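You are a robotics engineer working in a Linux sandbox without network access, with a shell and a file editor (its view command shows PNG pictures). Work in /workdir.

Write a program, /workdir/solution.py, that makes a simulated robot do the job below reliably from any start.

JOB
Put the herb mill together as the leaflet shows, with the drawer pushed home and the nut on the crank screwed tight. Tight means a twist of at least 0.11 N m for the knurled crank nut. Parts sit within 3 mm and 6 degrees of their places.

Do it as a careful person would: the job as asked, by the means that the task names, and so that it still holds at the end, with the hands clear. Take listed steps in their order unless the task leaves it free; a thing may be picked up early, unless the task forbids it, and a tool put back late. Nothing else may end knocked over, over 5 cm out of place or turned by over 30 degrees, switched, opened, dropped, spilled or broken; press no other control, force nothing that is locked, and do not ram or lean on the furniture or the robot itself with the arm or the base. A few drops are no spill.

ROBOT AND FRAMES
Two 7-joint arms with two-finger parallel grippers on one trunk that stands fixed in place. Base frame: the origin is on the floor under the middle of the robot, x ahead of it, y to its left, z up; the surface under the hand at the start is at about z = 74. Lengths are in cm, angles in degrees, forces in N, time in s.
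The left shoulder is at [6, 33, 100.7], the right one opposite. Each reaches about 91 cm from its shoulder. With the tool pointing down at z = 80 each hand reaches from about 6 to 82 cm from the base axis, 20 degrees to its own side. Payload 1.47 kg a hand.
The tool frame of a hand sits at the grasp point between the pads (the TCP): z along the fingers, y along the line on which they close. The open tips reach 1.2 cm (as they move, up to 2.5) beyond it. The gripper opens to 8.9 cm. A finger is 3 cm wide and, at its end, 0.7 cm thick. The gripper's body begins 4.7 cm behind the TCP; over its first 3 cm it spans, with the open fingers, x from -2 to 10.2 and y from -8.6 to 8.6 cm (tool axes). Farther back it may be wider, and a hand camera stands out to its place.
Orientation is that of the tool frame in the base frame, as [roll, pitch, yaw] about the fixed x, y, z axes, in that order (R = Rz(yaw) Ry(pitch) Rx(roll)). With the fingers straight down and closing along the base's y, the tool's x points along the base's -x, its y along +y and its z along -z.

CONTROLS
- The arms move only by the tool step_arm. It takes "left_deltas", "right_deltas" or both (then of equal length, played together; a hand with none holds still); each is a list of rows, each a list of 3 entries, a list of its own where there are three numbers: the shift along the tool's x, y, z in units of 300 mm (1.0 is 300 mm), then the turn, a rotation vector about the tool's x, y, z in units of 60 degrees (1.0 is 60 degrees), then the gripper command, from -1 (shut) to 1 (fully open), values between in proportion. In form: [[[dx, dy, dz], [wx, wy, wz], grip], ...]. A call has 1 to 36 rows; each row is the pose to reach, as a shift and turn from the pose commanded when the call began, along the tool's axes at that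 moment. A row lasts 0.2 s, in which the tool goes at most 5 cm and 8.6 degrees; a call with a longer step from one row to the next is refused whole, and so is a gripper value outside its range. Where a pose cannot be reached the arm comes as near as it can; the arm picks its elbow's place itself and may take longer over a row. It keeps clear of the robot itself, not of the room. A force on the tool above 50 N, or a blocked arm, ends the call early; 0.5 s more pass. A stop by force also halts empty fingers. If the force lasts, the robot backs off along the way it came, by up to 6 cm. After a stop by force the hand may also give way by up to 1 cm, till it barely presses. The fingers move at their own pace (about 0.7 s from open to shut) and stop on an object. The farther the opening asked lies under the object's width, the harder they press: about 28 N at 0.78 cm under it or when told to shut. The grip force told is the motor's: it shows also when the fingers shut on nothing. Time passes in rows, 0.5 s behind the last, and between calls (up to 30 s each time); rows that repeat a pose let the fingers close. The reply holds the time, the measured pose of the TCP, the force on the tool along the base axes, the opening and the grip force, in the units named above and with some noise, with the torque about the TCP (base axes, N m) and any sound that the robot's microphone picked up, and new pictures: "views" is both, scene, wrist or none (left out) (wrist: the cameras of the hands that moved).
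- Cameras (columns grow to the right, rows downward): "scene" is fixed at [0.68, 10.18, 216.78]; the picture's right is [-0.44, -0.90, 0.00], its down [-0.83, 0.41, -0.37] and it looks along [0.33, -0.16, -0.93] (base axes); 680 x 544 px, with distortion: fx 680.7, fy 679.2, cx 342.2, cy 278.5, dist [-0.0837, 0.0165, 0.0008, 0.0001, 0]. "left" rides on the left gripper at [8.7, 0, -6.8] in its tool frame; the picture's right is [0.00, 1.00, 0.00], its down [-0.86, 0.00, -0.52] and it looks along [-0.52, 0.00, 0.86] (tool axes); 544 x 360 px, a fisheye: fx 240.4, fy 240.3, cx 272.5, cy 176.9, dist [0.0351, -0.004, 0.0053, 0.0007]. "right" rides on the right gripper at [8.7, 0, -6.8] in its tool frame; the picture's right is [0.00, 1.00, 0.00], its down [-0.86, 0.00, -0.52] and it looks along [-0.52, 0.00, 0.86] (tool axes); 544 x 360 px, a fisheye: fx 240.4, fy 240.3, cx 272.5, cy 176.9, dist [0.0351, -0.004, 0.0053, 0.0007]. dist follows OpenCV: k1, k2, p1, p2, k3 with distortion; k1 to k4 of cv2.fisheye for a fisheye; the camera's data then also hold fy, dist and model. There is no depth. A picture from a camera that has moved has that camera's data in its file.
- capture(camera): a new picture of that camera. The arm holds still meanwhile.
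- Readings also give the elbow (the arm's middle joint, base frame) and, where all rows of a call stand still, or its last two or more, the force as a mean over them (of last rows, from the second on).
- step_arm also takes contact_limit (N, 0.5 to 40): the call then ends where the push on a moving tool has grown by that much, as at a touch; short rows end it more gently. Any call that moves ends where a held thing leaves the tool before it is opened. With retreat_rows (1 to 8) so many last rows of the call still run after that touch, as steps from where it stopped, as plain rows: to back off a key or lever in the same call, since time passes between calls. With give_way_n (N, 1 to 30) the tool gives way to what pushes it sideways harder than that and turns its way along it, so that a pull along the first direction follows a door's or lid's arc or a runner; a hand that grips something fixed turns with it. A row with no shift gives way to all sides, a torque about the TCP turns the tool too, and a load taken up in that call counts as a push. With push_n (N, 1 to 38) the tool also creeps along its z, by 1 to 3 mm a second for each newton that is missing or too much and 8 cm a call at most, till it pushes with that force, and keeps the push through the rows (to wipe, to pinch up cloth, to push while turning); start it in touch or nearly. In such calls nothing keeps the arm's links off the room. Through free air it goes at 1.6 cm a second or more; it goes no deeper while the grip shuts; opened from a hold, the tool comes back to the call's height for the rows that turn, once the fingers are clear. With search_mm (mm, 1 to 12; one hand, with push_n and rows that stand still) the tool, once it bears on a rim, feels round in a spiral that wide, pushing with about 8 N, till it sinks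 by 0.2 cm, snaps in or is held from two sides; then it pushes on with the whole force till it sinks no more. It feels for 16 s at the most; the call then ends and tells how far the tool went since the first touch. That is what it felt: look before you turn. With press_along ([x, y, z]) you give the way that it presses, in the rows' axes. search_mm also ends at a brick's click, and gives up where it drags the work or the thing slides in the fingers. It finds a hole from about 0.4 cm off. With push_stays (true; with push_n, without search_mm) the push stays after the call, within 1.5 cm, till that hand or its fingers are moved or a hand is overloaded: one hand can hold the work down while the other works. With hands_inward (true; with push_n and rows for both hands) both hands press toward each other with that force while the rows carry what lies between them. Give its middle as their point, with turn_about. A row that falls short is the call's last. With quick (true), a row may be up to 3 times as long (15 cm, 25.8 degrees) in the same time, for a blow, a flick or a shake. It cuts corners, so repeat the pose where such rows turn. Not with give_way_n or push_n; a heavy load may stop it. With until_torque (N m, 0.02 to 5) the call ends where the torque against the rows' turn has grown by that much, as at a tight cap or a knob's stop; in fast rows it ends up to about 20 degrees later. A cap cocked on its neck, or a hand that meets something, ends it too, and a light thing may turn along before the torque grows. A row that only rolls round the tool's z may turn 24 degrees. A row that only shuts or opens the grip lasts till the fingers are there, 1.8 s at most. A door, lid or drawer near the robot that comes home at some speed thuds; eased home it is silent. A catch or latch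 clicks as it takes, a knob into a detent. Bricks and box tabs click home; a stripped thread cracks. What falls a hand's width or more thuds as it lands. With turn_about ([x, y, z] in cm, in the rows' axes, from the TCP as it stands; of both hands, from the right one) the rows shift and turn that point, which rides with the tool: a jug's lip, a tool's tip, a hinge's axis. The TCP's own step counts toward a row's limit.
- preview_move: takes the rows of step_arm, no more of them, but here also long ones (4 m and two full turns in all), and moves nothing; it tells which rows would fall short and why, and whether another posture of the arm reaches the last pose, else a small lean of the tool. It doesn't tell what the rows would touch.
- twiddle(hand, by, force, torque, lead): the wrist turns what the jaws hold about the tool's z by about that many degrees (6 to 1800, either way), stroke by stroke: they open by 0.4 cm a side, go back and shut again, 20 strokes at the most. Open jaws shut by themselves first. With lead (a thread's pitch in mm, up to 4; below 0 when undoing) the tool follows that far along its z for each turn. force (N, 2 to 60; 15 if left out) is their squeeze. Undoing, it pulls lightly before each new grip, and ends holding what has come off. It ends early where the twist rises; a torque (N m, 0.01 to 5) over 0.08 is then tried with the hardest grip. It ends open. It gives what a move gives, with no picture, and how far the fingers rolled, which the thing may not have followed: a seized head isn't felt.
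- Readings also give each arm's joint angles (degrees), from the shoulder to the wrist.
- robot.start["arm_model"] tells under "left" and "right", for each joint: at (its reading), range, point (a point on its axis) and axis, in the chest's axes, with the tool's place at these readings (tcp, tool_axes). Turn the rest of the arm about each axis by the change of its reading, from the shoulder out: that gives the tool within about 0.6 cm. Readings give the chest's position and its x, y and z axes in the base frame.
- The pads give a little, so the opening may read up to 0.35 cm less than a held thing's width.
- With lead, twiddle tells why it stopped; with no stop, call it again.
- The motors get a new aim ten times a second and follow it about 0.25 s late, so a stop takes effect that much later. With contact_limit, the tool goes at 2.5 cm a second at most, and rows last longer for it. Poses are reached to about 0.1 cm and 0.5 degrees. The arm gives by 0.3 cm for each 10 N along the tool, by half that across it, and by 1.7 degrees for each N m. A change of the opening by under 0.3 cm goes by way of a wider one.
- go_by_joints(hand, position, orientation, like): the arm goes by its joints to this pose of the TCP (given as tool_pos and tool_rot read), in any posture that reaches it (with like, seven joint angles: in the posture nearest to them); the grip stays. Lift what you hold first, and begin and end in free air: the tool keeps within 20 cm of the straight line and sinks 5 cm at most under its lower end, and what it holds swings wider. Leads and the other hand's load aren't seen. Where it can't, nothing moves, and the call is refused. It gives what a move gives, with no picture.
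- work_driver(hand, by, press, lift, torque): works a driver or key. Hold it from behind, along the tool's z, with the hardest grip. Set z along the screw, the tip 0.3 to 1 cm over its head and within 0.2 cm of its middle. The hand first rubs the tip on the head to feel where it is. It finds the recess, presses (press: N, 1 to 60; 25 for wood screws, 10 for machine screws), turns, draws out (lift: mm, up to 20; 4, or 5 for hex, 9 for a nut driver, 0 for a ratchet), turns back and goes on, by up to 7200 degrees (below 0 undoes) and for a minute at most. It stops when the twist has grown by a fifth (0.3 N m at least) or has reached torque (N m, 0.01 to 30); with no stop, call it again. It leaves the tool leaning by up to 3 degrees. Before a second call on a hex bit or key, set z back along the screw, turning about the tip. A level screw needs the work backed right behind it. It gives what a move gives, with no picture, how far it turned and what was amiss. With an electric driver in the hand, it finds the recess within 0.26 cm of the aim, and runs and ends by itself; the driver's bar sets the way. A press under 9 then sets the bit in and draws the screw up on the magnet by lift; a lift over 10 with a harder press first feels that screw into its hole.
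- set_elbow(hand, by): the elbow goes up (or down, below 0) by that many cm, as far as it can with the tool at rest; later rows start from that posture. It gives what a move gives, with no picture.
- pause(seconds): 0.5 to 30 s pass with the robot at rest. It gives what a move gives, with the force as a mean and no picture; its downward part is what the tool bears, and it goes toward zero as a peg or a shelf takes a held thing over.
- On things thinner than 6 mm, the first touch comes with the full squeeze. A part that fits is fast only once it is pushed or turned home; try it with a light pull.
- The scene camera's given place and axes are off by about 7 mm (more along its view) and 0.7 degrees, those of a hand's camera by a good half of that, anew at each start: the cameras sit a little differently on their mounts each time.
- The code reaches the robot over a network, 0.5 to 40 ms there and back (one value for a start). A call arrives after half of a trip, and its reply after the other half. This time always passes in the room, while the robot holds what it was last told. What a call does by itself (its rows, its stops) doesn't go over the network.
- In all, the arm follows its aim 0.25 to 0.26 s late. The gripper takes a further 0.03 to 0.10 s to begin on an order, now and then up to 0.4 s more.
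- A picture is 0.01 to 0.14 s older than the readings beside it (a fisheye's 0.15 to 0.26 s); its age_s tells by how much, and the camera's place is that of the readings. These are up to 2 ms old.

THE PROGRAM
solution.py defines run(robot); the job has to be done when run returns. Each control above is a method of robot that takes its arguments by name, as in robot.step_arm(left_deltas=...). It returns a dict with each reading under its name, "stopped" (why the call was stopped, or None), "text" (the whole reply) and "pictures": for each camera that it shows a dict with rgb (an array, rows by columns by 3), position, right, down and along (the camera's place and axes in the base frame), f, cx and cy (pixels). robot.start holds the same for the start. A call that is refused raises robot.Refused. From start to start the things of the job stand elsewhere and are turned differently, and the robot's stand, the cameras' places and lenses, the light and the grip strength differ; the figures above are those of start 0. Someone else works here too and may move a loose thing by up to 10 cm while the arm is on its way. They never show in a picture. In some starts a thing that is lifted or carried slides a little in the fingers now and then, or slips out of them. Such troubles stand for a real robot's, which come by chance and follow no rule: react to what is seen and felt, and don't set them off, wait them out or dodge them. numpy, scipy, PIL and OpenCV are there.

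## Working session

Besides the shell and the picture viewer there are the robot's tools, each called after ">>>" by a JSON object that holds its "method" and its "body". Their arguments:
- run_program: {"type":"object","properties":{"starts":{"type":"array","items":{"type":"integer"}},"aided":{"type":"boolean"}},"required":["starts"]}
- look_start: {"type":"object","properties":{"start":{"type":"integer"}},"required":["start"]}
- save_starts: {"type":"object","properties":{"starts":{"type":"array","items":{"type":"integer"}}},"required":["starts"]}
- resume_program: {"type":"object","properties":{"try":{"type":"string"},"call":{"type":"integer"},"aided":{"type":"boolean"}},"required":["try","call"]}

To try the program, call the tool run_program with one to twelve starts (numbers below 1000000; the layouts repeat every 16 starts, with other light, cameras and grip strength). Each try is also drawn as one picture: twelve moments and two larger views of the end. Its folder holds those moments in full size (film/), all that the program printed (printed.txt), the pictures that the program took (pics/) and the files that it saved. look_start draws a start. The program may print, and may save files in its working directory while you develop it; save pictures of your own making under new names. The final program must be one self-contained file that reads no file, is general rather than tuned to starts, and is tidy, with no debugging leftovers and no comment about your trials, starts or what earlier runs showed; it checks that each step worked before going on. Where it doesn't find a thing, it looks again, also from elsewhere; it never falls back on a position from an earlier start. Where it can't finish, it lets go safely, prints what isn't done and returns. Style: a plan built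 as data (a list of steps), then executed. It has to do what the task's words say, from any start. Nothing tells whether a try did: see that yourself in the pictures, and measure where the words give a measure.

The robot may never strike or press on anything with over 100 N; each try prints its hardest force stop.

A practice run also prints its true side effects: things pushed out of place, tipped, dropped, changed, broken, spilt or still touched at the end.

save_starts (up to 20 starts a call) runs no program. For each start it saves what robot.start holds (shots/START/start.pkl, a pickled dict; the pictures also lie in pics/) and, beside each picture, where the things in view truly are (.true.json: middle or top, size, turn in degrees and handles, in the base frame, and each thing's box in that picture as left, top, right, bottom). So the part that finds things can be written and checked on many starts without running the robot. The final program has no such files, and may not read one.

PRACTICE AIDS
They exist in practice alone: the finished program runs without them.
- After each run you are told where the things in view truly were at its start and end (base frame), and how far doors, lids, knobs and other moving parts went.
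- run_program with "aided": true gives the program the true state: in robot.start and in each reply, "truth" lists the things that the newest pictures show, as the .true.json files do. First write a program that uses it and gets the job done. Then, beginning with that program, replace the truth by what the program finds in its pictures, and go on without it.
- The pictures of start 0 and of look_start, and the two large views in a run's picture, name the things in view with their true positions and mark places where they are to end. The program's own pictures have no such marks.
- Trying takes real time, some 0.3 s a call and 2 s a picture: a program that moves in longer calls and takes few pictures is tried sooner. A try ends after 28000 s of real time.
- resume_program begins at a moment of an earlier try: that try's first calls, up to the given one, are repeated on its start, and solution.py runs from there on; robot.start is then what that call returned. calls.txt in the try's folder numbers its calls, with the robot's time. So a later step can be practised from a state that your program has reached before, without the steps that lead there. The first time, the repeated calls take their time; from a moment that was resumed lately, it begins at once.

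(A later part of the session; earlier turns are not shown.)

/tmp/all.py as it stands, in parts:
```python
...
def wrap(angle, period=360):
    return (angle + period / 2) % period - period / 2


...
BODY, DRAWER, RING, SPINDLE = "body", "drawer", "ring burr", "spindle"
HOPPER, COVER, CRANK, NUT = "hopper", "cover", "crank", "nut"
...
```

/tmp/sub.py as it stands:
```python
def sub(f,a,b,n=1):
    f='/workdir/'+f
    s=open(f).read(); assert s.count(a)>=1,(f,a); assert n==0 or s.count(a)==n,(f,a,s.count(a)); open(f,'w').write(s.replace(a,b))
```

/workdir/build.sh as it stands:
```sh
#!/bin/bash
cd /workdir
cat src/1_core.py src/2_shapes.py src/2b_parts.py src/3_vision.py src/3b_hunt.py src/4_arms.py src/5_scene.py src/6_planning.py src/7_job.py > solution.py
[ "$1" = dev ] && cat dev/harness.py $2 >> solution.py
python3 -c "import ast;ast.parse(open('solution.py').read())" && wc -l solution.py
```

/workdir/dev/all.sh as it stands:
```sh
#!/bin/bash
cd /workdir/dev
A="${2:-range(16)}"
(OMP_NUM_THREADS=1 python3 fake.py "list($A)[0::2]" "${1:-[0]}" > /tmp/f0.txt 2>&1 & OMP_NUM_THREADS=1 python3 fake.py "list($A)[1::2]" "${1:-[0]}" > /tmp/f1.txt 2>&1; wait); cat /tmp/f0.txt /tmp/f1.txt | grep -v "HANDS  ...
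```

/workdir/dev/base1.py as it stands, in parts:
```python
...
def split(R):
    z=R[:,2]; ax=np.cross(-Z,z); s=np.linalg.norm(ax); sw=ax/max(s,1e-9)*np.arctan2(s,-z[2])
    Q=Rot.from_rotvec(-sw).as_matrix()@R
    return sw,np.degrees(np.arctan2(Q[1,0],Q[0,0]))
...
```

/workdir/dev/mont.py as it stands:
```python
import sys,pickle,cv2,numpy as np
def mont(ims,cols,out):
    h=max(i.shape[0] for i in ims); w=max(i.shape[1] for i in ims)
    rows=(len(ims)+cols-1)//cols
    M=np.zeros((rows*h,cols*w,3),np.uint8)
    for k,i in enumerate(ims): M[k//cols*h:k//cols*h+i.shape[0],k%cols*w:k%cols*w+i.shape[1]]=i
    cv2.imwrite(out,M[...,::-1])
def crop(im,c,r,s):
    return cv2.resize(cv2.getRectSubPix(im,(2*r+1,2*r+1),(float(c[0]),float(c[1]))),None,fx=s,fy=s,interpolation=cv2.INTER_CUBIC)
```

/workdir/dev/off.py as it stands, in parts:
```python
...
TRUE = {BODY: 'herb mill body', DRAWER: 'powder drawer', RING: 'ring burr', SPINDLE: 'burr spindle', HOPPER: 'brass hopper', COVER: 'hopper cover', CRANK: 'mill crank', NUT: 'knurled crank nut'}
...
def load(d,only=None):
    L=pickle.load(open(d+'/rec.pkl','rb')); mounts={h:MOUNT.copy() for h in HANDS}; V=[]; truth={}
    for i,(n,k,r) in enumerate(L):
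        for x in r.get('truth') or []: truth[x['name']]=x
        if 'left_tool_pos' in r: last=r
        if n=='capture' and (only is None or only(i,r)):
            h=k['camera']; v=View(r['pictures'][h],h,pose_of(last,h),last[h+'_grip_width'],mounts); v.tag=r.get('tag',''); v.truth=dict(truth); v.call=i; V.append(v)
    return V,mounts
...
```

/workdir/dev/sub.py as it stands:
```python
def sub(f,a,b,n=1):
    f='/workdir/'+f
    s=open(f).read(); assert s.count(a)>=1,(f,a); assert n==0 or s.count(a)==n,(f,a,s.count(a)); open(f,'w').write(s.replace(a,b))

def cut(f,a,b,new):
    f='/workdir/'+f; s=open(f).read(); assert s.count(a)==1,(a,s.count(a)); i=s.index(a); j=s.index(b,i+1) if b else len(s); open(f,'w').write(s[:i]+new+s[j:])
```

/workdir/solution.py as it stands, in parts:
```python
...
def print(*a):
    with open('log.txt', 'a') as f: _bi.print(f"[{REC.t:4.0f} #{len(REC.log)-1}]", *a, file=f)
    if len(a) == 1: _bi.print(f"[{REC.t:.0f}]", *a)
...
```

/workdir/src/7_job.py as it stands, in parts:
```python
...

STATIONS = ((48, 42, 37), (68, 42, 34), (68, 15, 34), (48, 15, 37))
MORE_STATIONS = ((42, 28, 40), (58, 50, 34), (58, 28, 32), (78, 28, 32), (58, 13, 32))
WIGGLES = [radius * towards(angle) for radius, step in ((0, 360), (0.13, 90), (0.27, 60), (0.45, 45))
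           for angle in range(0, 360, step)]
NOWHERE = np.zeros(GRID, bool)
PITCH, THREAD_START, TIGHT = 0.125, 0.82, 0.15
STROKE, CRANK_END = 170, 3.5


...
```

```bash
cd /workdir && ./build.sh && sed -n 150,229p src/3_vision.py && sed -n 60,130p src/3b_hunt.py && awk 'length>120{print FILENAME": "FNR}' solution.py; python3 - <<'EOF'
import ast,re,collections
src=open('/workdir/solution.py').read(); t=ast.parse(src)
words=collections.Counter(re.findall(r'[A-Za-z_]\w*',src))
names=set()
for n in ast.walk(t):
    if isinstance(n,(ast.FunctionDef,ast.ClassDef)): names.add(n.name)
    if isinstance(n,ast.Name) and isinstance(n.ctx,ast.Store): names.add(n.id)
    if isinstance(n,ast.alias): names.add(n.asname or n.name)
print('once:',[n for n in names if words[n]==1])
for f in ast.walk(t):
    if isinstance(f,ast.FunctionDef):
        loads={n.id for n in ast.walk(f) if isinstance(n,ast.Name) and isinstance(n.ctx,ast.Load)}
        st={n.id for n in ast.walk(f) if isinstance(n,ast.Name) and isinstance(n.ctx,ast.Store)}|{a.arg for a in f.args.args}
        u=st-loads-{'_','self'}
        if u: print(f.name,u)
EOF
```

```text
2163 solution.py
    return cv2.getStructuringElement(cv2.MORPH_ELLIPSE, (size, size))


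def edge_field(colours, faint):
    """The cosine and sine of twice the direction of the edge at each pixel, scaled by its clarity."""
    light = np.log(colours + 25)
    dx, dy = (cv2.Sobel(light, cv2.CV_32F, *order, scale=1 / 8) for order in ((1, 0), (0, 1)))
    xx, xy, yy = (cv2.transform(a * b, np.ones((1, 3))) for a, b in ((dx, dx), (dx, dy), (dy, dy)))
    return np.array([yy - xx, -2 * xy]) / (xx + yy + faint ** 2)


class Overview:
    """Several views laid over each other on level planes, in which things are sought by their edges."""

    def __init__(self, views, solid=()):
        self.views, self.levels, self.directed = views, {}, {}
        self.masks = [np.float32(view.framed & ~view.covered_by([*view.fingers, *solid])) for view in views]

    def flattened(self, z):
        """Each view's colours on the plane at a height, with a weight for how well it sees there."""
        rows, columns = np.indices((GRID[0] // 8, GRID[1] // 8)) * 8 + 3.5
        points = np.stack([CORNER[0] + CELL * rows, CORNER[1] + CELL * columns, np.full_like(rows, z)], axis=-1)
        for view, mask in zip(self.views, self.masks):
            sight = origin(view.eye) - points
            coarse = np.dstack([view.project(points), (sight[..., 2] / norm(sight)) ** 3]).astype(np.float32)
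            x, y, weight = cv2.split(cv2.resize(coarse, GRID[::-1]))
            yield (cv2.remap(view.image, x, y, cv2.INTER_LINEAR, borderMode=cv2.BORDER_REPLICATE),
                   weight * cv2.remap(mask, x, y, cv2.INTER_NEAREST))

    def edge_map(self, level, direction):
        """How clearly an edge runs in one direction on one level; edges across it count against it."""
        if level not in self.levels:
            total, weights = 0, 0.3
            for colours, weight in self.flattened(TABLE + level * LEVEL):
                total, weights = total + weight * edge_field(colours, 0.08), weights + weight
            self.levels[level] = total / weights
        if (level, direction) not in self.directed:
            cosine, sine, _ = towards(360 * direction / DIRECTIONS).tolist()
            chart = sine * self.levels[level][1] - cosine * self.levels[level][0]
            self.directed[level, direction] = np.pad(chart, BORDER)
        return self.directed[level, direction]

    def outline_terms(self, shape, pose):
        """The maps and offsets that score a shape's level edges, as seen from above."""
        eye = place(inverse(pose), origin(pose) + 200 * UP)
        points, along = shape.edges(eye)
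        kept = (np.abs(along @ pose[2, :3]) < 0.4) & ~shape.hides(points, eye)
        points, along = place(pose, points[kept]), along[kept] @ pose[:3, :3].T
        every = len(points) // 120 + 1
        return [(self.edge_map(round((point[2] - TABLE) / LEVEL), round(heading(way) * DIRECTIONS / 180) % DIRECTIONS),
                 point[:2]) for point, way in zip(points[::every], along[::every])]

    def search(self, poses, terms, allowed, count):
        """Slides each pose over the table and returns the best few places as (score, pose)."""
        best, which = np.full(GRID, -1, np.float32), np.zeros(GRID, int)
        for index, pose in enumerate(poses):
            score, summands = np.zeros(GRID, np.float32), terms(pose)
            for chart, offset in summands:
                row, column = BORDER + np.round(offset / CELL).astype(int)
                score += chart[row:row + GRID[0], column:column + GRID[1]]
            score /= len(summands)
            which[score > best] = index
            np.maximum(best, score, out=best)
        best[~allowed] = -1
        peaks = np.argwhere((best == cv2.dilate(best, np.ones((13, 13)))) & (best > 0.05))
        peaks = sorted(map(tuple, peaks), key=lambda cell: -best[cell])[:count]
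        return [(best[cell], shift(*CORNER + CELL * np.array(cell)) @ poses[which[cell]]) for cell in peaks]

    def search_shape(self, shape, poses, allowed, count):
        return self.search(poses, lambda pose: self.outline_terms(shape, pose), allowed, count)

    def foreign(self):
        """How much each spot differs in hue from the table top, from 0 to 1."""
        colours, weights = map(np.array, zip(*self.flattened(TABLE)))
        hues = (colours[..., 0] - colours[..., 2]) / (colours.sum(axis=-1) + 10)
        for hand in {view.hand for view in self.views}:
            own = [view.hand == hand for view in self.views]
            hues[own] /= np.percentile(hues[own][weights[own] > 0.4], 75)
        differences = np.clip(3 * np.abs(hues - 1) - 1.2, 0, 1)
        return ((weights * differences).sum(axis=0) + 0.02) / (weights.sum(axis=0) + 0.02)
        cosine, sine = np.moveaxis(self.fields[blur][pixels], -1, 0)
        agreement = ((u * u - v * v) * cosine + 2 * u * v * sine) / (u * u + v * v + 1e-9)
        seen = norm(points - self.eye) < self.depth[pixels]
        scores[framed] = weights[nearest] * np.mean(seen * (agreement - 0.1), axis=1)
        return scores, framed


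class Hunt:
    """Seeks a shape that rests on something and may be turned any way.

    Many poses are drawn where there are stray edges; the best of them are varied in ever smaller steps.
    """
    DRAWS = 36000
    ROUNDS = (1200, 0.6, 4), (600, 0.45, 3), (300, 0.3, 2), (100, 0.2, 1.5), (40, 0.12, 1), (20, 0.08, 1)
    chance = np.random.default_rng(0)

    def __init__(self, shape, strays, heights):
        self.shape, self.strays, self.heights = shape, strays, cv2.erode(heights, disc(0.6))
        self.hull = np.float32(shape.points[::len(shape.points) // 80 + 1] - shape.middle)
        self.size = norm(self.hull).max()

    def score(self, middles, turns, blur):
        total, count = np.sum([each.score(self.shape, middles, turns, blur) for each in self.strays], axis=0)
        return total / np.maximum(count, 3)

    def score_of(self, pose):
        return self.score(place(pose, [self.shape.middle]), pose[None, :3, :3], 1)[0]

    def drop(self, spots, turns, blur):
        """Lets each pose down till it touches. Returns rows of its middle and its score."""
        rows = []
        for first in range(0, len(spots), 4000):
            at, matrices = spots[first:first + 4000], np.float32(turns[first:first + 4000].as_matrix())
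            points = self.hull @ matrices.transpose(0, 2, 1)
            levels = np.max(self.heights[cells_of(points[..., :2] + at[:, None])] - points[..., 2], axis=1)
            middles = np.float32(np.c_[at, levels])
            rows.append(np.c_[middles, self.score(middles, matrices, blur)])
        return np.vstack(rows)

    def density(self, area):
        points = np.c_[CELLS[area][:, :2], self.heights[area] + 1.5]
        total, count = np.sum([each.density(points) for each in self.strays], axis=0)
        return total / (count + 1)

    def draw(self, area, attitudes):
        odds = (self.density(area) + 0.01) ** 2
        spots = self.chance.choice(CELLS[area][:, :2], self.DRAWS, p=odds / odds.sum())
        yaws, rolls = self.chance.uniform(0, 2 * np.pi, (2, self.DRAWS // 2, 1)) * UP
        rests = np.array(attitudes)[self.chance.integers(len(attitudes), size=len(yaws)), :3, :3]
        at_rest = Rotation.from_rotvec(yaws) * Rotation.from_matrix(rests) * Rotation.from_rotvec(rolls)
        return spots, Rotation.concatenate([at_rest, Rotation.random(len(yaws), self.chance)])

    def search(self, area, attitudes, count):
        """The best few poses in an area that differ from each other."""
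        spots, turns = self.draw(area, attitudes)
        for kept, step, blur in self.ROUNDS:
            rows = self.drop(spots, turns, blur)
            order = np.argsort(-rows[:, 3])
            traits = np.c_[rows[:, :3], self.size * turns.apply(UP) / 2][order]
            leaders = order[np.sort(np.unique(np.round(traits / 1.2), axis=0, return_index=True)[1])[:kept]]
            parents = np.tile(leaders, 12 + 600 // kept)
            steps = step * self.chance.normal(size=(len(parents), 5))
            steps[:len(leaders)] = 0
            spots = rows[parents, :2] + steps[:, :2]
            ranked, turns = turns[order], Rotation.from_rotvec(steps[:, 2:] / self.size) * turns[parents]
        chosen = [0]
        for index, trait in enumerate(traits):
            if len(chosen) < count and norm(traits[chosen] - trait).min() > 0.8:
                chosen.append(index)
        return [shift(*traits[i, :3]) @ turn(*ranked[i].as_rotvec(degrees=True)) @ shift(*-self.shape.middle)
                for i in chosen]
once: []
outlines {'eye'}
```

```bash
cd /workdir/dev && cat > t29.py <<'EOF'
from off import *
for d in sorted(glob.glob('/workdir/runs/022_start*')):
    L=pickle.load(open(d+'/rec.pkl','rb')); out=[]
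    n_str=sum(1 for n,k,r in L if 'until_torque' in k)
    for i,(n,k,r) in enumerate(L):
        if n=='twiddle':
            out.append([l[:200] for l in r['text'].split('\n') if not l.startswith(('left_','right_','chest','time','pictures')) and 'joints allow' not in l and 'so far' not in l])
        if 'until_torque' in k and r['stopped']: out.append(r['right_ft_torque'])
    print(d[-3:],n_str,out)
EOF
python3 t29.py
```

```text
160 14 [[-0.01, -0.02, -0.03], ['fingers rolled: 28.0', 'strokes: 2', 'stopped: the twist at the wrist rose to the torque asked for']]
161 13 [[0.02, -0.07, 0.0], ['fingers rolled: 34.0', 'strokes: 2', 'stopped: the twist at the wrist rose to the torque asked for']]
162 13 [[0.01, 0.03, -0.02], ['fingers rolled: 28.0', 'strokes: 2', 'stopped: the twist at the wrist rose to the torque asked for']]
163 14 [[-0.03, 0.03, -0.01], ['fingers rolled: 11.0', 'strokes: 2', 'stopped: the twist at the wrist rose to the torque asked for']]
164 14 [[0.01, 0.04, 0.01], ['fingers rolled: 18.0', 'strokes: 2', 'stopped: the twist at the wrist rose to the torque asked for']]
165 14 [[0.07, 0.0, -0.05], ['fingers rolled: 28.0', 'strokes: 2', 'stopped: the twist at the wrist rose to the torque asked for']]
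166 14 [[0.02, -0.02, 0.03], ['fingers rolled: 11.0', 'strokes: 2', 'stopped: the twist at the wrist rose to the torque asked for']]
167 14 [[-0.04, -0.02, -0.03], ['fingers rolled: 22.0', 'strokes: 2', 'stopped: the twist at the wrist rose to the torque asked for']]
168 14 [[0.02, -0.05, -0.03], ['fingers rolled: 27.0', 'strokes: 2', 'stopped: the twist at the wrist rose to the torque asked for']]
169 13 [[-0.06, -0.07, 0.03], ['fingers rolled: 28.0', 'strokes: 2', 'stopped: the twist at the wrist rose to the torque asked for']]
170 13 [[0.06, -0.02, 0.01], ['fingers rolled: 12.0', 'strokes: 2', 'stopped: the twist at the wrist rose to the torque asked for']]
171 14 [[-0.03, -0.04, 0.0], ['fingers rolled: 12.0', 'strokes: 2', 'stopped: the twist at the wrist rose to the torque asked for']]
```

View /workdir/runs/022_start171/film.png

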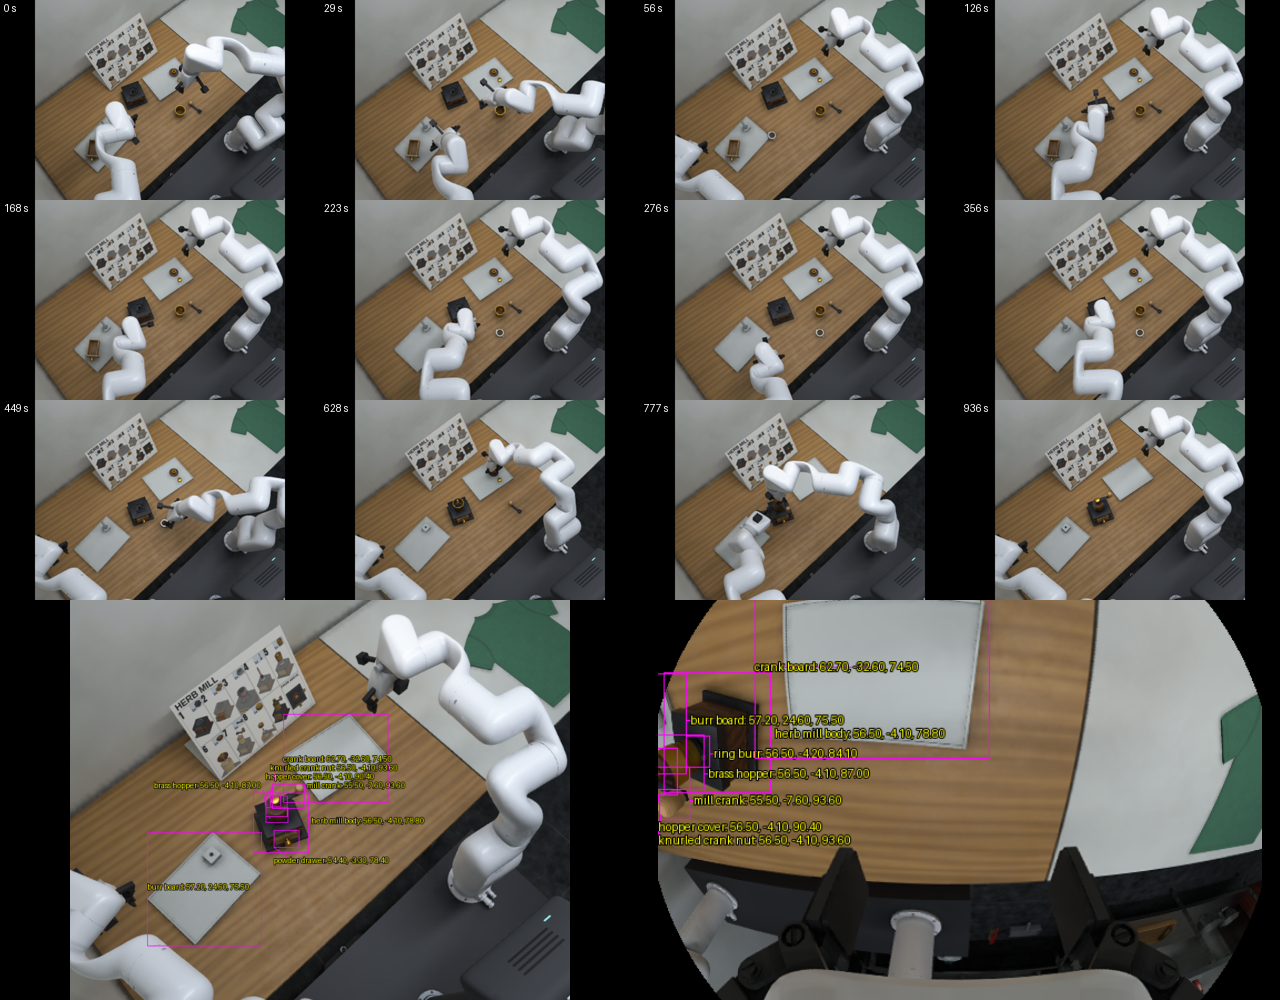

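```bash
cd /workdir/dev && cat > t30.py <<'EOF'
from off import *
for d in sorted(glob.glob('/workdir/runs/02*_start*')):
    if not os.path.exists(d+'/rec.pkl'): continue
    L=pickle.load(open(d+'/rec.pkl','rb')); T={}; when={}
    last=max((i for i,(n,k,r) in enumerate(L) if 'stroke' in r.get('tag','')),default=None)
    if last is None: continue
    for i,(n,k,r) in enumerate(L):
        for x in r.get('truth') or []: T[x['name']]=x; when[x['name']]=i
    b=T[TRUE[BODY]]; f=lambda n,p: round(wrap(T[TRUE[n]]['yaw']-b['yaw'],p))
    print(d[-12:],'crank',f(CRANK,360),'tilt',T[TRUE[CRANK]]['tilt'],'spindle',f(SPINDLE,90) if when[TRUE[SPINDLE]]>last else '-', 'ring',f(RING,180),'strokes after',sum(1 for n,k,r in L if r.get('tag','').endswith('turn_crank/stroke') and 'right_deltas' in k and len(k['right_deltas'])>0)//2)
EOF
python3 t30.py
```

```text
020_start113 crank 3 tilt 0 spindle -5 ring 1 strokes after 2
020_start115 crank 3 tilt 0 spindle -5 ring -1 strokes after 2
020_start117 crank 4 tilt 0 spindle -4 ring 1 strokes after 2
020_start118 crank 4 tilt 0 spindle -4 ring 1 strokes after 1
020_start119 crank 4 tilt 0 spindle -4 ring 1 strokes after 2
020_start120 crank 4 tilt 0 spindle -5 ring 0 strokes after 2
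020_start121 crank 4 tilt 0 spindle -3 ring 0 strokes after 2
020_start122 crank 4 tilt 0 spindle -5 ring -1 strokes after 2
020_start123 crank 3 tilt 0 spindle -5 ring 0 strokes after 2
021_start124 crank 4 tilt 0 spindle -5 ring 0 strokes after 2
021_start125 crank 4 tilt 0 spindle -4 ring -1 strokes after 2
021_start127 crank 4 tilt 0 spindle -4 ring -1 strokes after 2
021_start128 crank 2 tilt 0 spindle -5 ring -1 strokes after 1
021_start130 crank 2 tilt 0 spindle -5 ring 1 strokes after 1
021_start132 crank 4 tilt 0 spindle -5 ring -1 strokes after 2
021_start133 crank 5 tilt 0 spindle -3 ring 0 strokes after 2
021_start136 crank 3 tilt 0 spindle -5 ring 0 strokes after 2
021_start139 crank 4 tilt 0 spindle -5 ring 0 strokes after 2
021_start146 crank 4 tilt 0 spindle -4 ring 1 strokes after 2
021_start155 crank 4 tilt 0 spindle -4 ring 0 strokes after 2
022_start160 crank 3 tilt 0 spindle -5 ring 1 strokes after 1
022_start161 crank 4 tilt 0 spindle -4 ring 0 strokes after 2
022_start162 crank 3 tilt 0 spindle -4 ring 0 strokes after 1
022_start163 crank 5 tilt 0 spindle -3 ring 1 strokes after 2
022_start164 crank 3 tilt 0 spindle -5 ring -1 strokes after 2
022_start165 crank 4 tilt 0 spindle -4 ring 2 strokes after 2
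022_start166 crank 4 tilt 0 spindle -4 ring 1 strokes after 1
022_start167 crank 4 tilt 0 spindle -4 ring 1 strokes after 1
022_start168 crank 4 tilt 0 spindle -4 ring 0 strokes after 2
022_start169 crank 3 tilt 0 spindle -5 ring -1 strokes after 2
022_start170 crank 3 tilt 0 spindle -5 ring -1 strokes after 1
022_start171 crank 4 tilt 0 spindle -4 ring 1 strokes after 2
```

```bash
cd /workdir/dev && python3 - <<'EOF'
from sub import *
sub('src/7_job.py','''PITCH, THREAD_START, TIGHT = 0.125, 0.82, 0.15
STROKE, CRANK_END = 170, 3.5
''','''
# The thread's pitch, how far over its seat the nut meets the thread, one stroke's turn and the final twist in N m.
PITCH, THREAD_START, STROKE, TIGHT = 0.125, 0.82, 170, 0.15

# The crank has play on the square. Stopped this far short, both it and the spindle are within their limits.
CRANK_END = 3.5
''')
sub('src/7_job.py','''STATIONS = ((48''','''# Where the cameras look down from: x, the distance to the hand's own side and the height over the table.
STATIONS = ((48''')
sub('src/7_job.py','''WIGGLES = [''','''
WIGGLES = [''')
EOF
cd /workdir && ./build.sh && awk 'length>120{print FILENAME": "FNR}' solution.py; grep -n "#" solution.py | grep -v "# -----"; cd dev && ./all.sh '[0]' '[0,3,5,8]' | cut -c1-200
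```

```text
2169 solution.py
235:# Each origin is at the foot. The body's mouth and the drawer's knob face -y, the crank's arm is along x.
259:# The small features that tell how a thing is turned, and the turns to try.
873:# The doubt about a pose in a fit: three shifts and three turns.
877:# Points on the label of the body's front, and points on the dark rim to both sides of it.
1461:# Where the cameras look down from: x, the distance to the hand's own side and the height over the table.
1469:# The thread's pitch, how far over its seat the nut meets the thread, one stroke's turn and the final twist in N m.
1472:# The crank has play on the square. Stopped this far short, both it and the spindle are within their limits.
1485:    # moving
1549:    # looking
1716:    # taking and putting
1853:    # the steps of the plan
2091:    # setbacks
L0 s0 t=564 calls=223 pics=57 cpu=33 err=0.07 crank=4 site=(47,0) sep=1 pushR10 dra~L draL rinR spiL hopR covR craR nutR
L5 s0 t=564 calls=226 pics=58 cpu=36 err=0.07 crank=4 site=(51,9) sep=1 pushL10 draL rin~L8 rinL spiL hopR cov~L8 covR craL nutR
L3 s0 t=498 calls=207 pics=51 cpu=25 err=0.07 crank=4 site=(58,-1) sep=2 hop~R draL rinL spiL hopL covR cra~L8 craR nutR
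L8 s0 t=518 calls=211 pics=51 cpu=24 err=0.07 crank=4 site=(43,10) sep=1 dra~L draR rinL spiL hopL covR craL nut~R16 nutR
```

>>> {"method": "run_program", "body": {"starts": [172,173,174,175,176,177,178,179,180,181,182,183], "aided": false}}

```text
start 172: the program ran to its end; ended at 1119 s after 597 calls; force stops 0; side effects: none; picture: runs/023_start172/film.png
truly, at the start (base frame, cm): herb mill body middle [45.0, -0.4, 78.8], turned -58.0 degrees; powder drawer middle [61.0, 34.2, 77.0], turned -155.0 degrees; ring burr middle [75.3, 12.8, 75.1], turned 1.0 degrees; burr spindle middle [63.3, 18.3, 81.4], turned -90.0 degrees; brass hopper middle [41.2, -16.1, 76.8], turned -106.0 degrees; hopper cover middle [66.8, -50.8, 75.2], turned -153.0 degrees; mill crank middle [64.9, -19.9, 76.7], turned 167.0 degrees; knurled crank nut middle [74.1, -40.4, 75.7], turned -44.0 degrees; crank board middle [66.0, -31.2, 74.5], turned -93.0 degrees; burr board middle [58.8, 26.4, 75.5], turned -90.0 degrees
truly, at the end (base frame, cm): herb mill body middle [45.0, -0.4, 78.8], turned -58.0 degrees; powder drawer middle [43.0, -1.6, 78.4], turned -58.0 degrees; ring burr middle [44.9, -0.5, 84.1], turned -58.0 degrees; brass hopper middle [44.9, -0.4, 87.0], turned -73.0 degrees; hopper cover middle [45.0, -0.5, 90.4], turned -100.0 degrees; mill crank middle [47.2, -3.5, 93.6], turned -54.0 degrees; knurled crank nut middle [45.0, -0.5, 93.6], turned 64.0 degrees; crank board middle [66.0, -31.2, 74.5], turned -93.0 degrees; burr board middle [58.8, 26.4, 75.5], turned -90.0 degrees
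seat the ring burr in the notches: the ring burr slipped out of the fingers
seat the ring burr in the notches: the ring burr slipped out of the fingers
seat the ring burr in the notches: the ring burr slipped out of the fingers
seat the ring burr in the notches: the ring burr slipped out of the fingers
put the cover on: the cover slipped out of the fingers
The herb mill is put together.

start 173: the program ran to its end; ended at 741 s after 407 calls; force stops 0; side effects: none; picture: runs/023_start173/film.png
truly, at the start (base frame, cm): herb mill body middle [71.4, 13.5, 78.8], turned -151.0 degrees; powder drawer middle [65.2, 53.8, 77.0], turned -105.0 degrees; ring burr middle [63.5, 33.0, 76.1], turned -42.0 degrees; burr spindle middle [73.5, 37.9, 81.4], turned -88.0 degrees; brass hopper middle [82.0, -17.6, 76.8], turned -78.0 degrees; hopper cover middle [67.2, -17.9, 76.0], turned -152.0 degrees; mill crank middle [52.0, 13.1, 75.9], turned 23.0 degrees; knurled crank nut middle [52.4, -9.3, 74.9], turned -27.0 degrees; crank board middle [68.3, -17.9, 74.5], turned -91.0 degrees
truly, at the end (base frame, cm): herb mill body middle [56.2, 4.2, 78.8], turned -149.0 degrees; powder drawer middle [55.0, 6.2, 78.4], turned -149.0 degrees; ring burr middle [56.2, 4.2, 84.1], turned 30.0 degrees; brass hopper middle [56.2, 4.2, 87.0], turned -3.0 degrees; hopper cover middle [56.2, 4.2, 90.4], turned -119.0 degrees; mill crank middle [53.2, 2.1, 93.6], turned -145.0 degrees; knurled crank nut middle [56.2, 4.2, 93.6], turned -90.0 degrees; burr board middle [68.7, 45.7, 75.5], turned -88.0 degrees; crank board middle [68.3, -17.9, 74.5], turned -91.0 degrees
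The herb mill is put together.

start 174: the program ran to its end; ended at 676 s after 359 calls; force stops 0; side effects: none; picture: runs/023_start174/film.png
truly, at the start (base frame, cm): herb mill body middle [70.7, 15.4, 78.8], turned 68.0 degrees; powder drawer middle [51.4, 19.3, 76.2], turned 10.0 degrees; ring burr middle [80.2, 29.4, 75.1], turned -150.0 degrees; burr spindle middle [68.6, 33.2, 81.4], turned -90.0 degrees; brass hopper middle [59.9, -12.2, 77.6], turned -50.0 degrees; hopper cover middle [76.7, -23.2, 75.5], turned 166.0 degrees; mill crank middle [55.0, 6.1, 75.9], turned -24.0 degrees; knurled crank nut middle [56.6, -24.8, 75.7], turned -148.0 degrees
truly, at the end (base frame, cm): herb mill body middle [52.3, 10.5, 78.8], turned 65.0 degrees; powder drawer middle [54.4, 9.5, 78.4], turned 65.0 degrees; ring burr middle [52.4, 10.5, 84.1], turned -115.0 degrees; brass hopper middle [52.3, 10.4, 87.0], turned -31.0 degrees; hopper cover middle [52.2, 10.4, 90.4], turned -152.0 degrees; mill crank middle [53.7, 13.9, 93.6], turned 68.0 degrees; knurled crank nut middle [52.3, 10.4, 93.6], turned 22.0 degrees; burr board middle [64.1, 41.2, 75.5], turned -90.0 degrees; crank board middle [64.1, -20.8, 74.5], turned -95.0 degrees
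The herb mill is put together.

start 175: the program ran to its end; ended at 611 s after 304 calls; force stops 0; side effects: none; picture: runs/023_start175/film.png
truly, at the start (base frame, cm): herb mill body middle [54.9, 19.8, 78.8], turned -165.0 degrees; powder drawer middle [59.7, 53.8, 77.0], turned 70.0 degrees; ring burr middle [68.8, 15.4, 75.1], turned -72.0 degrees; burr spindle middle [61.3, 40.3, 81.4], turned -100.0 degrees; brass hopper middle [39.9, -19.7, 76.8], turned 153.0 degrees; hopper cover middle [66.9, -24.4, 76.0], turned -12.0 degrees; mill crank middle [57.5, -18.6, 76.7], turned -36.0 degrees; knurled crank nut middle [60.4, 6.3, 74.9], turned -132.0 degrees; burr board middle [58.3, 49.0, 75.5], turned -100.0 degrees; crank board middle [61.9, -13.2, 74.5], turned -100.0 degrees
truly, at the end (base frame, cm): herb mill body middle [47.8, 14.0, 78.8], turned -166.0 degrees; powder drawer middle [47.3, 16.3, 78.4], turned -166.0 degrees; ring burr middle [47.8, 14.1, 84.1], turned -165.0 degrees; brass hopper middle [47.8, 14.0, 87.0], turned 167.0 degrees; hopper cover middle [47.8, 14.0, 90.4], turned -2.0 degrees; mill crank middle [44.2, 13.0, 93.6], turned -164.0 degrees; knurled crank nut middle [47.8, 14.0, 93.6], turned -5.0 degrees; burr board middle [58.3, 49.0, 75.5], turned -100.0 degrees; crank board middle [61.9, -13.2, 74.5], turned -100.0 degrees
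The herb mill is put together.

start 176: the program ran to its end; ended at 813 s after 455 calls; force stops 0; side effects: none; picture: runs/023_start176/film.png
truly, at the start (base frame, cm): herb mill body middle [58.1, -1.8, 78.8], turned 71.0 degrees; powder drawer middle [62.0, 29.5, 77.0], turned -90.0 degrees; ring burr middle [36.7, 8.2, 75.1], turned -85.0 degrees; burr spindle middle [66.6, 14.0, 81.4], turned -90.0 degrees; brass hopper middle [57.2, -15.6, 76.8], turned -14.0 degrees; hopper cover middle [45.7, -18.0, 75.2], turned 97.0 degrees; mill crank middle [40.4, -39.0, 75.9], turned 28.0 degrees; knurled crank nut middle [57.2, -32.8, 75.7], turned 138.0 degrees; crank board middle [61.1, -35.2, 74.5], turned -87.0 degrees; burr board middle [62.1, 22.0, 75.5], turned -90.0 degrees
truly, at the end (base frame, cm): herb mill body middle [48.5, 0.6, 78.8], turned 69.0 degrees; powder drawer middle [50.6, -0.2, 78.4], turned 69.0 degrees; ring burr middle [48.5, 0.5, 84.1], turned -111.0 degrees; burr spindle middle [48.5, 0.5, 87.5], turned -112.0 degrees; brass hopper middle [48.5, 0.5, 87.0], turned 9.0 degrees; hopper cover middle [48.5, 0.5, 90.4], turned 122.0 degrees; mill crank middle [52.2, -1.0, 93.2], turned -22.0 degrees; knurled crank nut middle [48.6, 0.5, 94.4], turned 65.0 degrees; crank board middle [61.1, -35.2, 74.5], turned -87.0 degrees; burr board middle [62.1, 22.0, 75.5], turned -90.0 degrees; mill leaflet middle [88.4, -24.8, 87.3], turned -84.0 degrees
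screw the nut tight: the crank is not to be seen on the mill
screw the nut tight: the crank is not to be seen on the mill
screw the nut tight: the crank is not to be seen on the mill
screw the nut tight: the crank is not to be seen on the mill
screw the nut tight: the crank is not to be seen on the mill
screw the nut tight: the crank is not to be seen on the mill
screw the nut tight: the crank is not to be seen on the mill
screw the nut tight: the crank is not to be seen on the mill
screw the nut tight: the crank is not to be seen on the mill
screw the nut tight: the crank is not to be seen on the mill
screw the nut tight: the crank is not to be seen on the mill
screw the nut tight: the crank is not to be seen on the mill
Not done: screw the nut tight; turn the crank to the side; check the finished mill

start 177: the program ran to its end; ended at 789 s after 397 calls; force stops 0; side effects: none; picture: runs/023_start177/film.png
truly, at the start (base frame, cm): herb mill body middle [69.5, -0.9, 78.8], turned -131.0 degrees; powder drawer middle [64.7, 31.3, 77.0], turned -89.0 degrees; ring burr middle [76.4, 27.1, 75.8], turned -9.0 degrees; burr spindle middle [69.6, 15.9, 81.4], turned -89.0 degrees; brass hopper middle [53.6, -15.2, 76.8], turned -85.0 degrees; hopper cover middle [77.6, -32.1, 75.2], turned 82.0 degrees; mill crank middle [77.0, -20.9, 75.9], turned 91.0 degrees; knurled crank nut middle [72.1, -45.3, 75.7], turned 132.0 degrees; crank board middle [62.4, -36.0, 74.5], turned -83.0 degrees
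truly, at the end (base frame, cm): herb mill body middle [58.0, -0.3, 78.8], turned -133.0 degrees; powder drawer middle [56.4, 1.4, 78.4], turned -133.0 degrees; ring burr middle [57.9, -0.3, 84.1], turned -132.0 degrees; brass hopper middle [58.0, -0.4, 87.0], turned -84.0 degrees; hopper cover middle [57.9, -0.3, 90.4], turned 42.0 degrees; mill crank middle [55.6, -3.2, 93.6], turned -129.0 degrees; knurled crank nut middle [58.0, -0.3, 93.6], turned -177.0 degrees; crank board middle [62.4, -36.0, 74.5], turned -83.0 degrees; burr board middle [64.9, 23.8, 75.5], turned -89.0 degrees
seat the ring burr in the notches: a move ended early: stopped in row 14 (left hand): the arm was blocked (forearm on something outside); the commanded pose is now the measured one
seat the ring burr in the notches: the ring burr is no longer where it was
The herb mill is put together.

start 178: the program ran to its end; ended at 872 s after 428 calls; force stops 0; side effects: none; picture: runs/023_start178/film.png
truly, at the start (base frame, cm): herb mill body middle [60.5, 0.1, 78.8], turned 82.0 degrees; powder drawer middle [52.9, 37.5, 77.0], turned -84.0 degrees; ring burr middle [70.5, 20.3, 75.1], turned 121.0 degrees; burr spindle middle [59.1, 22.6, 81.4], turned -84.0 degrees; brass hopper middle [62.6, -31.9, 77.6], turned -40.0 degrees; hopper cover middle [69.1, -14.9, 75.2], turned 143.0 degrees; mill crank middle [48.2, 6.0, 75.9], turned 95.0 degrees; knurled crank nut middle [37.1, -31.1, 74.9], turned -117.0 degrees; crank board middle [59.7, -34.4, 74.5], turned -90.0 degrees; burr board middle [53.8, 30.1, 75.5], turned -84.0 degrees
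truly, at the end (base frame, cm): herb mill body middle [52.2, 2.7, 78.8], turned 84.0 degrees; powder drawer middle [54.5, 2.5, 78.4], turned 84.0 degrees; ring burr middle [52.3, 2.7, 84.1], turned 85.0 degrees; brass hopper middle [52.2, 2.7, 87.0], turned 107.0 degrees; hopper cover middle [52.2, 2.7, 90.4], turned -178.0 degrees; mill crank middle [52.4, 6.4, 93.6], turned 88.0 degrees; knurled crank nut middle [52.2, 2.7, 93.6], turned -25.0 degrees; crank board middle [59.7, -34.4, 74.5], turned -90.0 degrees; burr board middle [53.8, 30.1, 75.5], turned -84.0 degrees
slide the drawer into the body: the crank is no longer where it was
put the hopper on: the hopper slipped out of the fingers
put the hopper on: the hopper slipped out of the fingers
The herb mill is put together.

start 179: the program ran to its end; ended at 1008 s after 505 calls; force stops 0; side effects: none; picture: runs/023_start179/film.png
truly, at the start (base frame, cm): herb mill body middle [58.5, -1.3, 78.8], turned -86.0 degrees; powder drawer middle [67.6, 30.7, 77.0], turned -72.0 degrees; ring burr middle [44.2, 8.5, 75.1], turned -7.0 degrees; burr spindle middle [67.8, 19.7, 81.4], turned -102.0 degrees; brass hopper middle [45.6, -3.6, 76.8], turned 35.0 degrees; hopper cover middle [53.4, -38.9, 76.0], turned -113.0 degrees; mill crank middle [72.7, 3.1, 75.9], turned 97.0 degrees; knurled crank nut middle [51.1, -14.1, 74.9], turned -33.0 degrees; crank board middle [59.4, -32.6, 74.5], turned -96.0 degrees; burr board middle [65.1, 28.5, 75.5], turned -102.0 degrees
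truly, at the end (base frame, cm): herb mill body middle [58.5, -1.3, 78.8], turned -86.0 degrees; powder drawer middle [56.2, -1.5, 78.4], turned -86.0 degrees; ring burr middle [58.5, -1.3, 84.1], turned 94.0 degrees; brass hopper middle [58.5, -1.4, 87.0], turned 84.0 degrees; hopper cover middle [58.5, -1.4, 90.4], turned -58.0 degrees; mill crank middle [59.1, -5.0, 93.6], turned -81.0 degrees; knurled crank nut middle [58.6, -1.4, 93.7], turned 15.0 degrees; crank board middle [59.4, -32.6, 74.5], turned -96.0 degrees; burr board middle [65.1, 28.5, 75.5], turned -102.0 degrees; mill leaflet middle [87.4, -24.8, 87.3], turned -87.0 degrees
slide the drawer into the body: the drawer hangs askew in the fingers
set the spindle through the ring: the spindle slipped out of the fingers
put the crank on the square: the crank slipped out of the fingers
The herb mill is put together.

start 180: the program ran to its end; ended at 680 s after 350 calls; force stops 0; side effects: none; picture: runs/023_start180/film.png
truly, at the start (base frame, cm): herb mill body middle [58.7, -3.7, 78.8], turned -68.0 degrees; powder drawer middle [72.4, 2.4, 76.2], turned -180.0 degrees; ring burr middle [42.8, -13.1, 75.1], turned -1.0 degrees; burr spindle middle [67.7, 20.8, 81.4], turned -65.0 degrees; brass hopper middle [65.1, -18.9, 76.8], turned 62.0 degrees; hopper cover middle [42.6, -27.6, 75.2], turned 77.0 degrees; mill crank middle [38.7, -49.3, 75.9], turned 33.0 degrees; knurled crank nut middle [66.2, -48.3, 75.7], turned -65.0 degrees; crank board middle [61.8, -39.8, 74.5], turned -90.0 degrees; burr board middle [60.2, 26.1, 75.5], turned -65.0 degrees
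truly, at the end (base frame, cm): herb mill body middle [58.7, -3.7, 78.8], turned -68.0 degrees; powder drawer middle [56.6, -4.6, 78.4], turned -68.0 degrees; ring burr middle [58.6, -3.7, 84.1], turned 111.0 degrees; brass hopper middle [58.7, -3.7, 87.0], turned 83.0 degrees; hopper cover middle [58.7, -3.8, 90.4], turned 98.0 degrees; mill crank middle [60.3, -7.1, 93.6], turned -65.0 degrees; knurled crank nut middle [58.7, -3.7, 93.6], turned 156.0 degrees; crank board middle [61.8, -39.8, 74.5], turned -90.0 degrees; burr board middle [60.2, 26.1, 75.5], turned -65.0 degrees
slide the drawer into the body: the drawer is no longer where it was
The herb mill is put together.

start 181: the program ran to its end; ended at 715 s after 380 calls; force stops 0; side effects: none; picture: runs/023_start181/film.png
truly, at the start (base frame, cm): herb mill body middle [61.2, 15.0, 78.8], turned -101.0 degrees; powder drawer middle [69.6, 51.0, 77.0], turned -93.0 degrees; ring burr middle [74.4, 8.9, 75.1], turned 103.0 degrees; burr spindle middle [73.3, 35.3, 81.4], turned -93.0 degrees; brass hopper middle [68.4, -15.1, 77.6], turned -77.0 degrees; hopper cover middle [71.9, 0.5, 75.2], turned -5.0 degrees; mill crank middle [44.1, -0.6, 75.9], turned -5.0 degrees; knurled crank nut middle [71.1, -29.3, 75.7], turned -85.0 degrees; crank board middle [63.2, -18.6, 74.5], turned -87.0 degrees
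truly, at the end (base frame, cm): herb mill body middle [52.3, 10.4, 78.8], turned -102.0 degrees; powder drawer middle [50.1, 10.9, 78.4], turned -102.0 degrees; ring burr middle [52.3, 10.4, 84.1], turned 80.0 degrees; brass hopper middle [52.4, 10.4, 87.0], turned -43.0 degrees; hopper cover middle [52.3, 10.4, 90.4], turned -15.0 degrees; mill crank middle [51.9, 6.7, 93.6], turned -98.0 degrees; knurled crank nut middle [52.4, 10.4, 93.6], turned -169.0 degrees; burr board middle [69.2, 43.5, 75.5], turned -93.0 degrees; crank board middle [63.2, -18.6, 74.5], turned -87.0 degrees
slide the drawer into the body: the drawer is no longer where it was
The herb mill is put together.

start 182: the program ran to its end; ended at 662 s after 354 calls; force stops 0; side effects: none; picture: runs/023_start182/film.png
truly, at the start (base frame, cm): herb mill body middle [53.5, -3.1, 78.8], turned 51.0 degrees; powder drawer middle [59.4, 33.5, 77.0], turned -92.0 degrees; ring burr middle [70.9, 22.3, 75.7], turned -69.0 degrees; burr spindle middle [63.5, 17.8, 81.4], turned -92.0 degrees; brass hopper middle [68.2, 5.1, 76.8], turned 71.0 degrees; hopper cover middle [62.8, -28.6, 76.0], turned 179.0 degrees; mill crank middle [43.9, -30.0, 75.9], turned -47.0 degrees; knurled crank nut middle [61.9, -37.0, 75.7], turned 74.0 degrees; crank board middle [60.8, -29.7, 74.5], turned -91.0 degrees; burr board middle [59.3, 26.0, 75.5], turned -92.0 degrees
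truly, at the end (base frame, cm): herb mill body middle [53.5, -3.1, 78.8], turned 51.0 degrees; powder drawer middle [55.3, -4.5, 78.4], turned 51.0 degrees; ring burr middle [53.6, -3.1, 84.1], turned -128.0 degrees; brass hopper middle [53.5, -3.1, 87.0], turned 32.0 degrees; hopper cover middle [53.5, -3.1, 90.4], turned -127.0 degrees; mill crank middle [55.6, -0.1, 93.6], turned 55.0 degrees; knurled crank nut middle [53.5, -3.2, 93.6], turned 64.0 degrees; crank board middle [60.8, -29.7, 74.5], turned -91.0 degrees; burr board middle [59.3, 26.0, 75.5], turned -92.0 degrees; mill leaflet middle [88.7, -26.5, 87.3], turned -99.0 degrees
The herb mill is put together.

start 183: the program ran to its end; ended at 771 s after 440 calls; force stops 0; side effects: none; picture: runs/023_start183/film.png
truly, at the start (base frame, cm): herb mill body middle [73.1, 17.4, 78.8], turned -11.0 degrees; powder drawer middle [65.5, 53.6, 77.0], turned 164.0 degrees; ring burr middle [54.1, 16.5, 75.1], turned 104.0 degrees; burr spindle middle [66.3, 36.7, 81.4], turned -107.0 degrees; brass hopper middle [67.2, -18.8, 77.6], turned -33.0 degrees; hopper cover middle [78.6, 3.8, 75.2], turned 15.0 degrees; mill crank middle [61.2, -0.7, 75.9], turned -107.0 degrees; knurled crank nut middle [73.0, -10.2, 75.7], turned 174.0 degrees; crank board middle [71.0, -19.1, 74.5], turned -106.0 degrees; burr board middle [64.3, 45.7, 75.5], turned -107.0 degrees
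truly, at the end (base frame, cm): herb mill body middle [54.2, 8.6, 78.8], turned -13.0 degrees; powder drawer middle [53.6, 6.4, 78.4], turned -13.0 degrees; ring burr middle [54.1, 8.6, 84.1], turned 168.0 degrees; brass hopper middle [54.1, 8.6, 87.0], turned -1.0 degrees; hopper cover middle [54.1, 8.6, 90.4], turned 46.0 degrees; mill crank middle [57.8, 8.1, 93.6], turned -9.0 degrees; knurled crank nut middle [54.1, 8.7, 93.6], turned -66.0 degrees; burr board middle [64.3, 45.7, 75.5], turned -107.0 degrees; crank board middle [71.0, -19.1, 74.5], turned -106.0 degrees
The herb mill is put together.
```

```bash
cd /workdir/runs; ls 023_start176 023_start176/pics | tail -30; grep -n -i "blocked\|leant" 023_start*/calls.txt | cut -c1-260 | head -20; sed -n 1,3p 023_start177/calls.txt | cut -c1-300; grep -l -i "leant\|blocked" 02[012]*/log.txt
```

```text
468_right.json
468_right.png
470_left.json
470_left.png
471_right.json
471_right.png
473_left.json
473_left.png
474_right.json
474_right.png
479_right.json
479_right.png
483_left.json
483_left.png
484_right.json
484_right.png
486_left.json
486_left.png
487_right.json
487_right.png
489_left.json
489_left.png
490_right.json
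490_right.png
492_left.json
492_left.png
493_right.json
493_right.png
497_right.json
497_right.png
1 6.4 s step_arm
2 12.6 s step_arm
3 14.7 s go_by_joints
021_start126/log.txt
```

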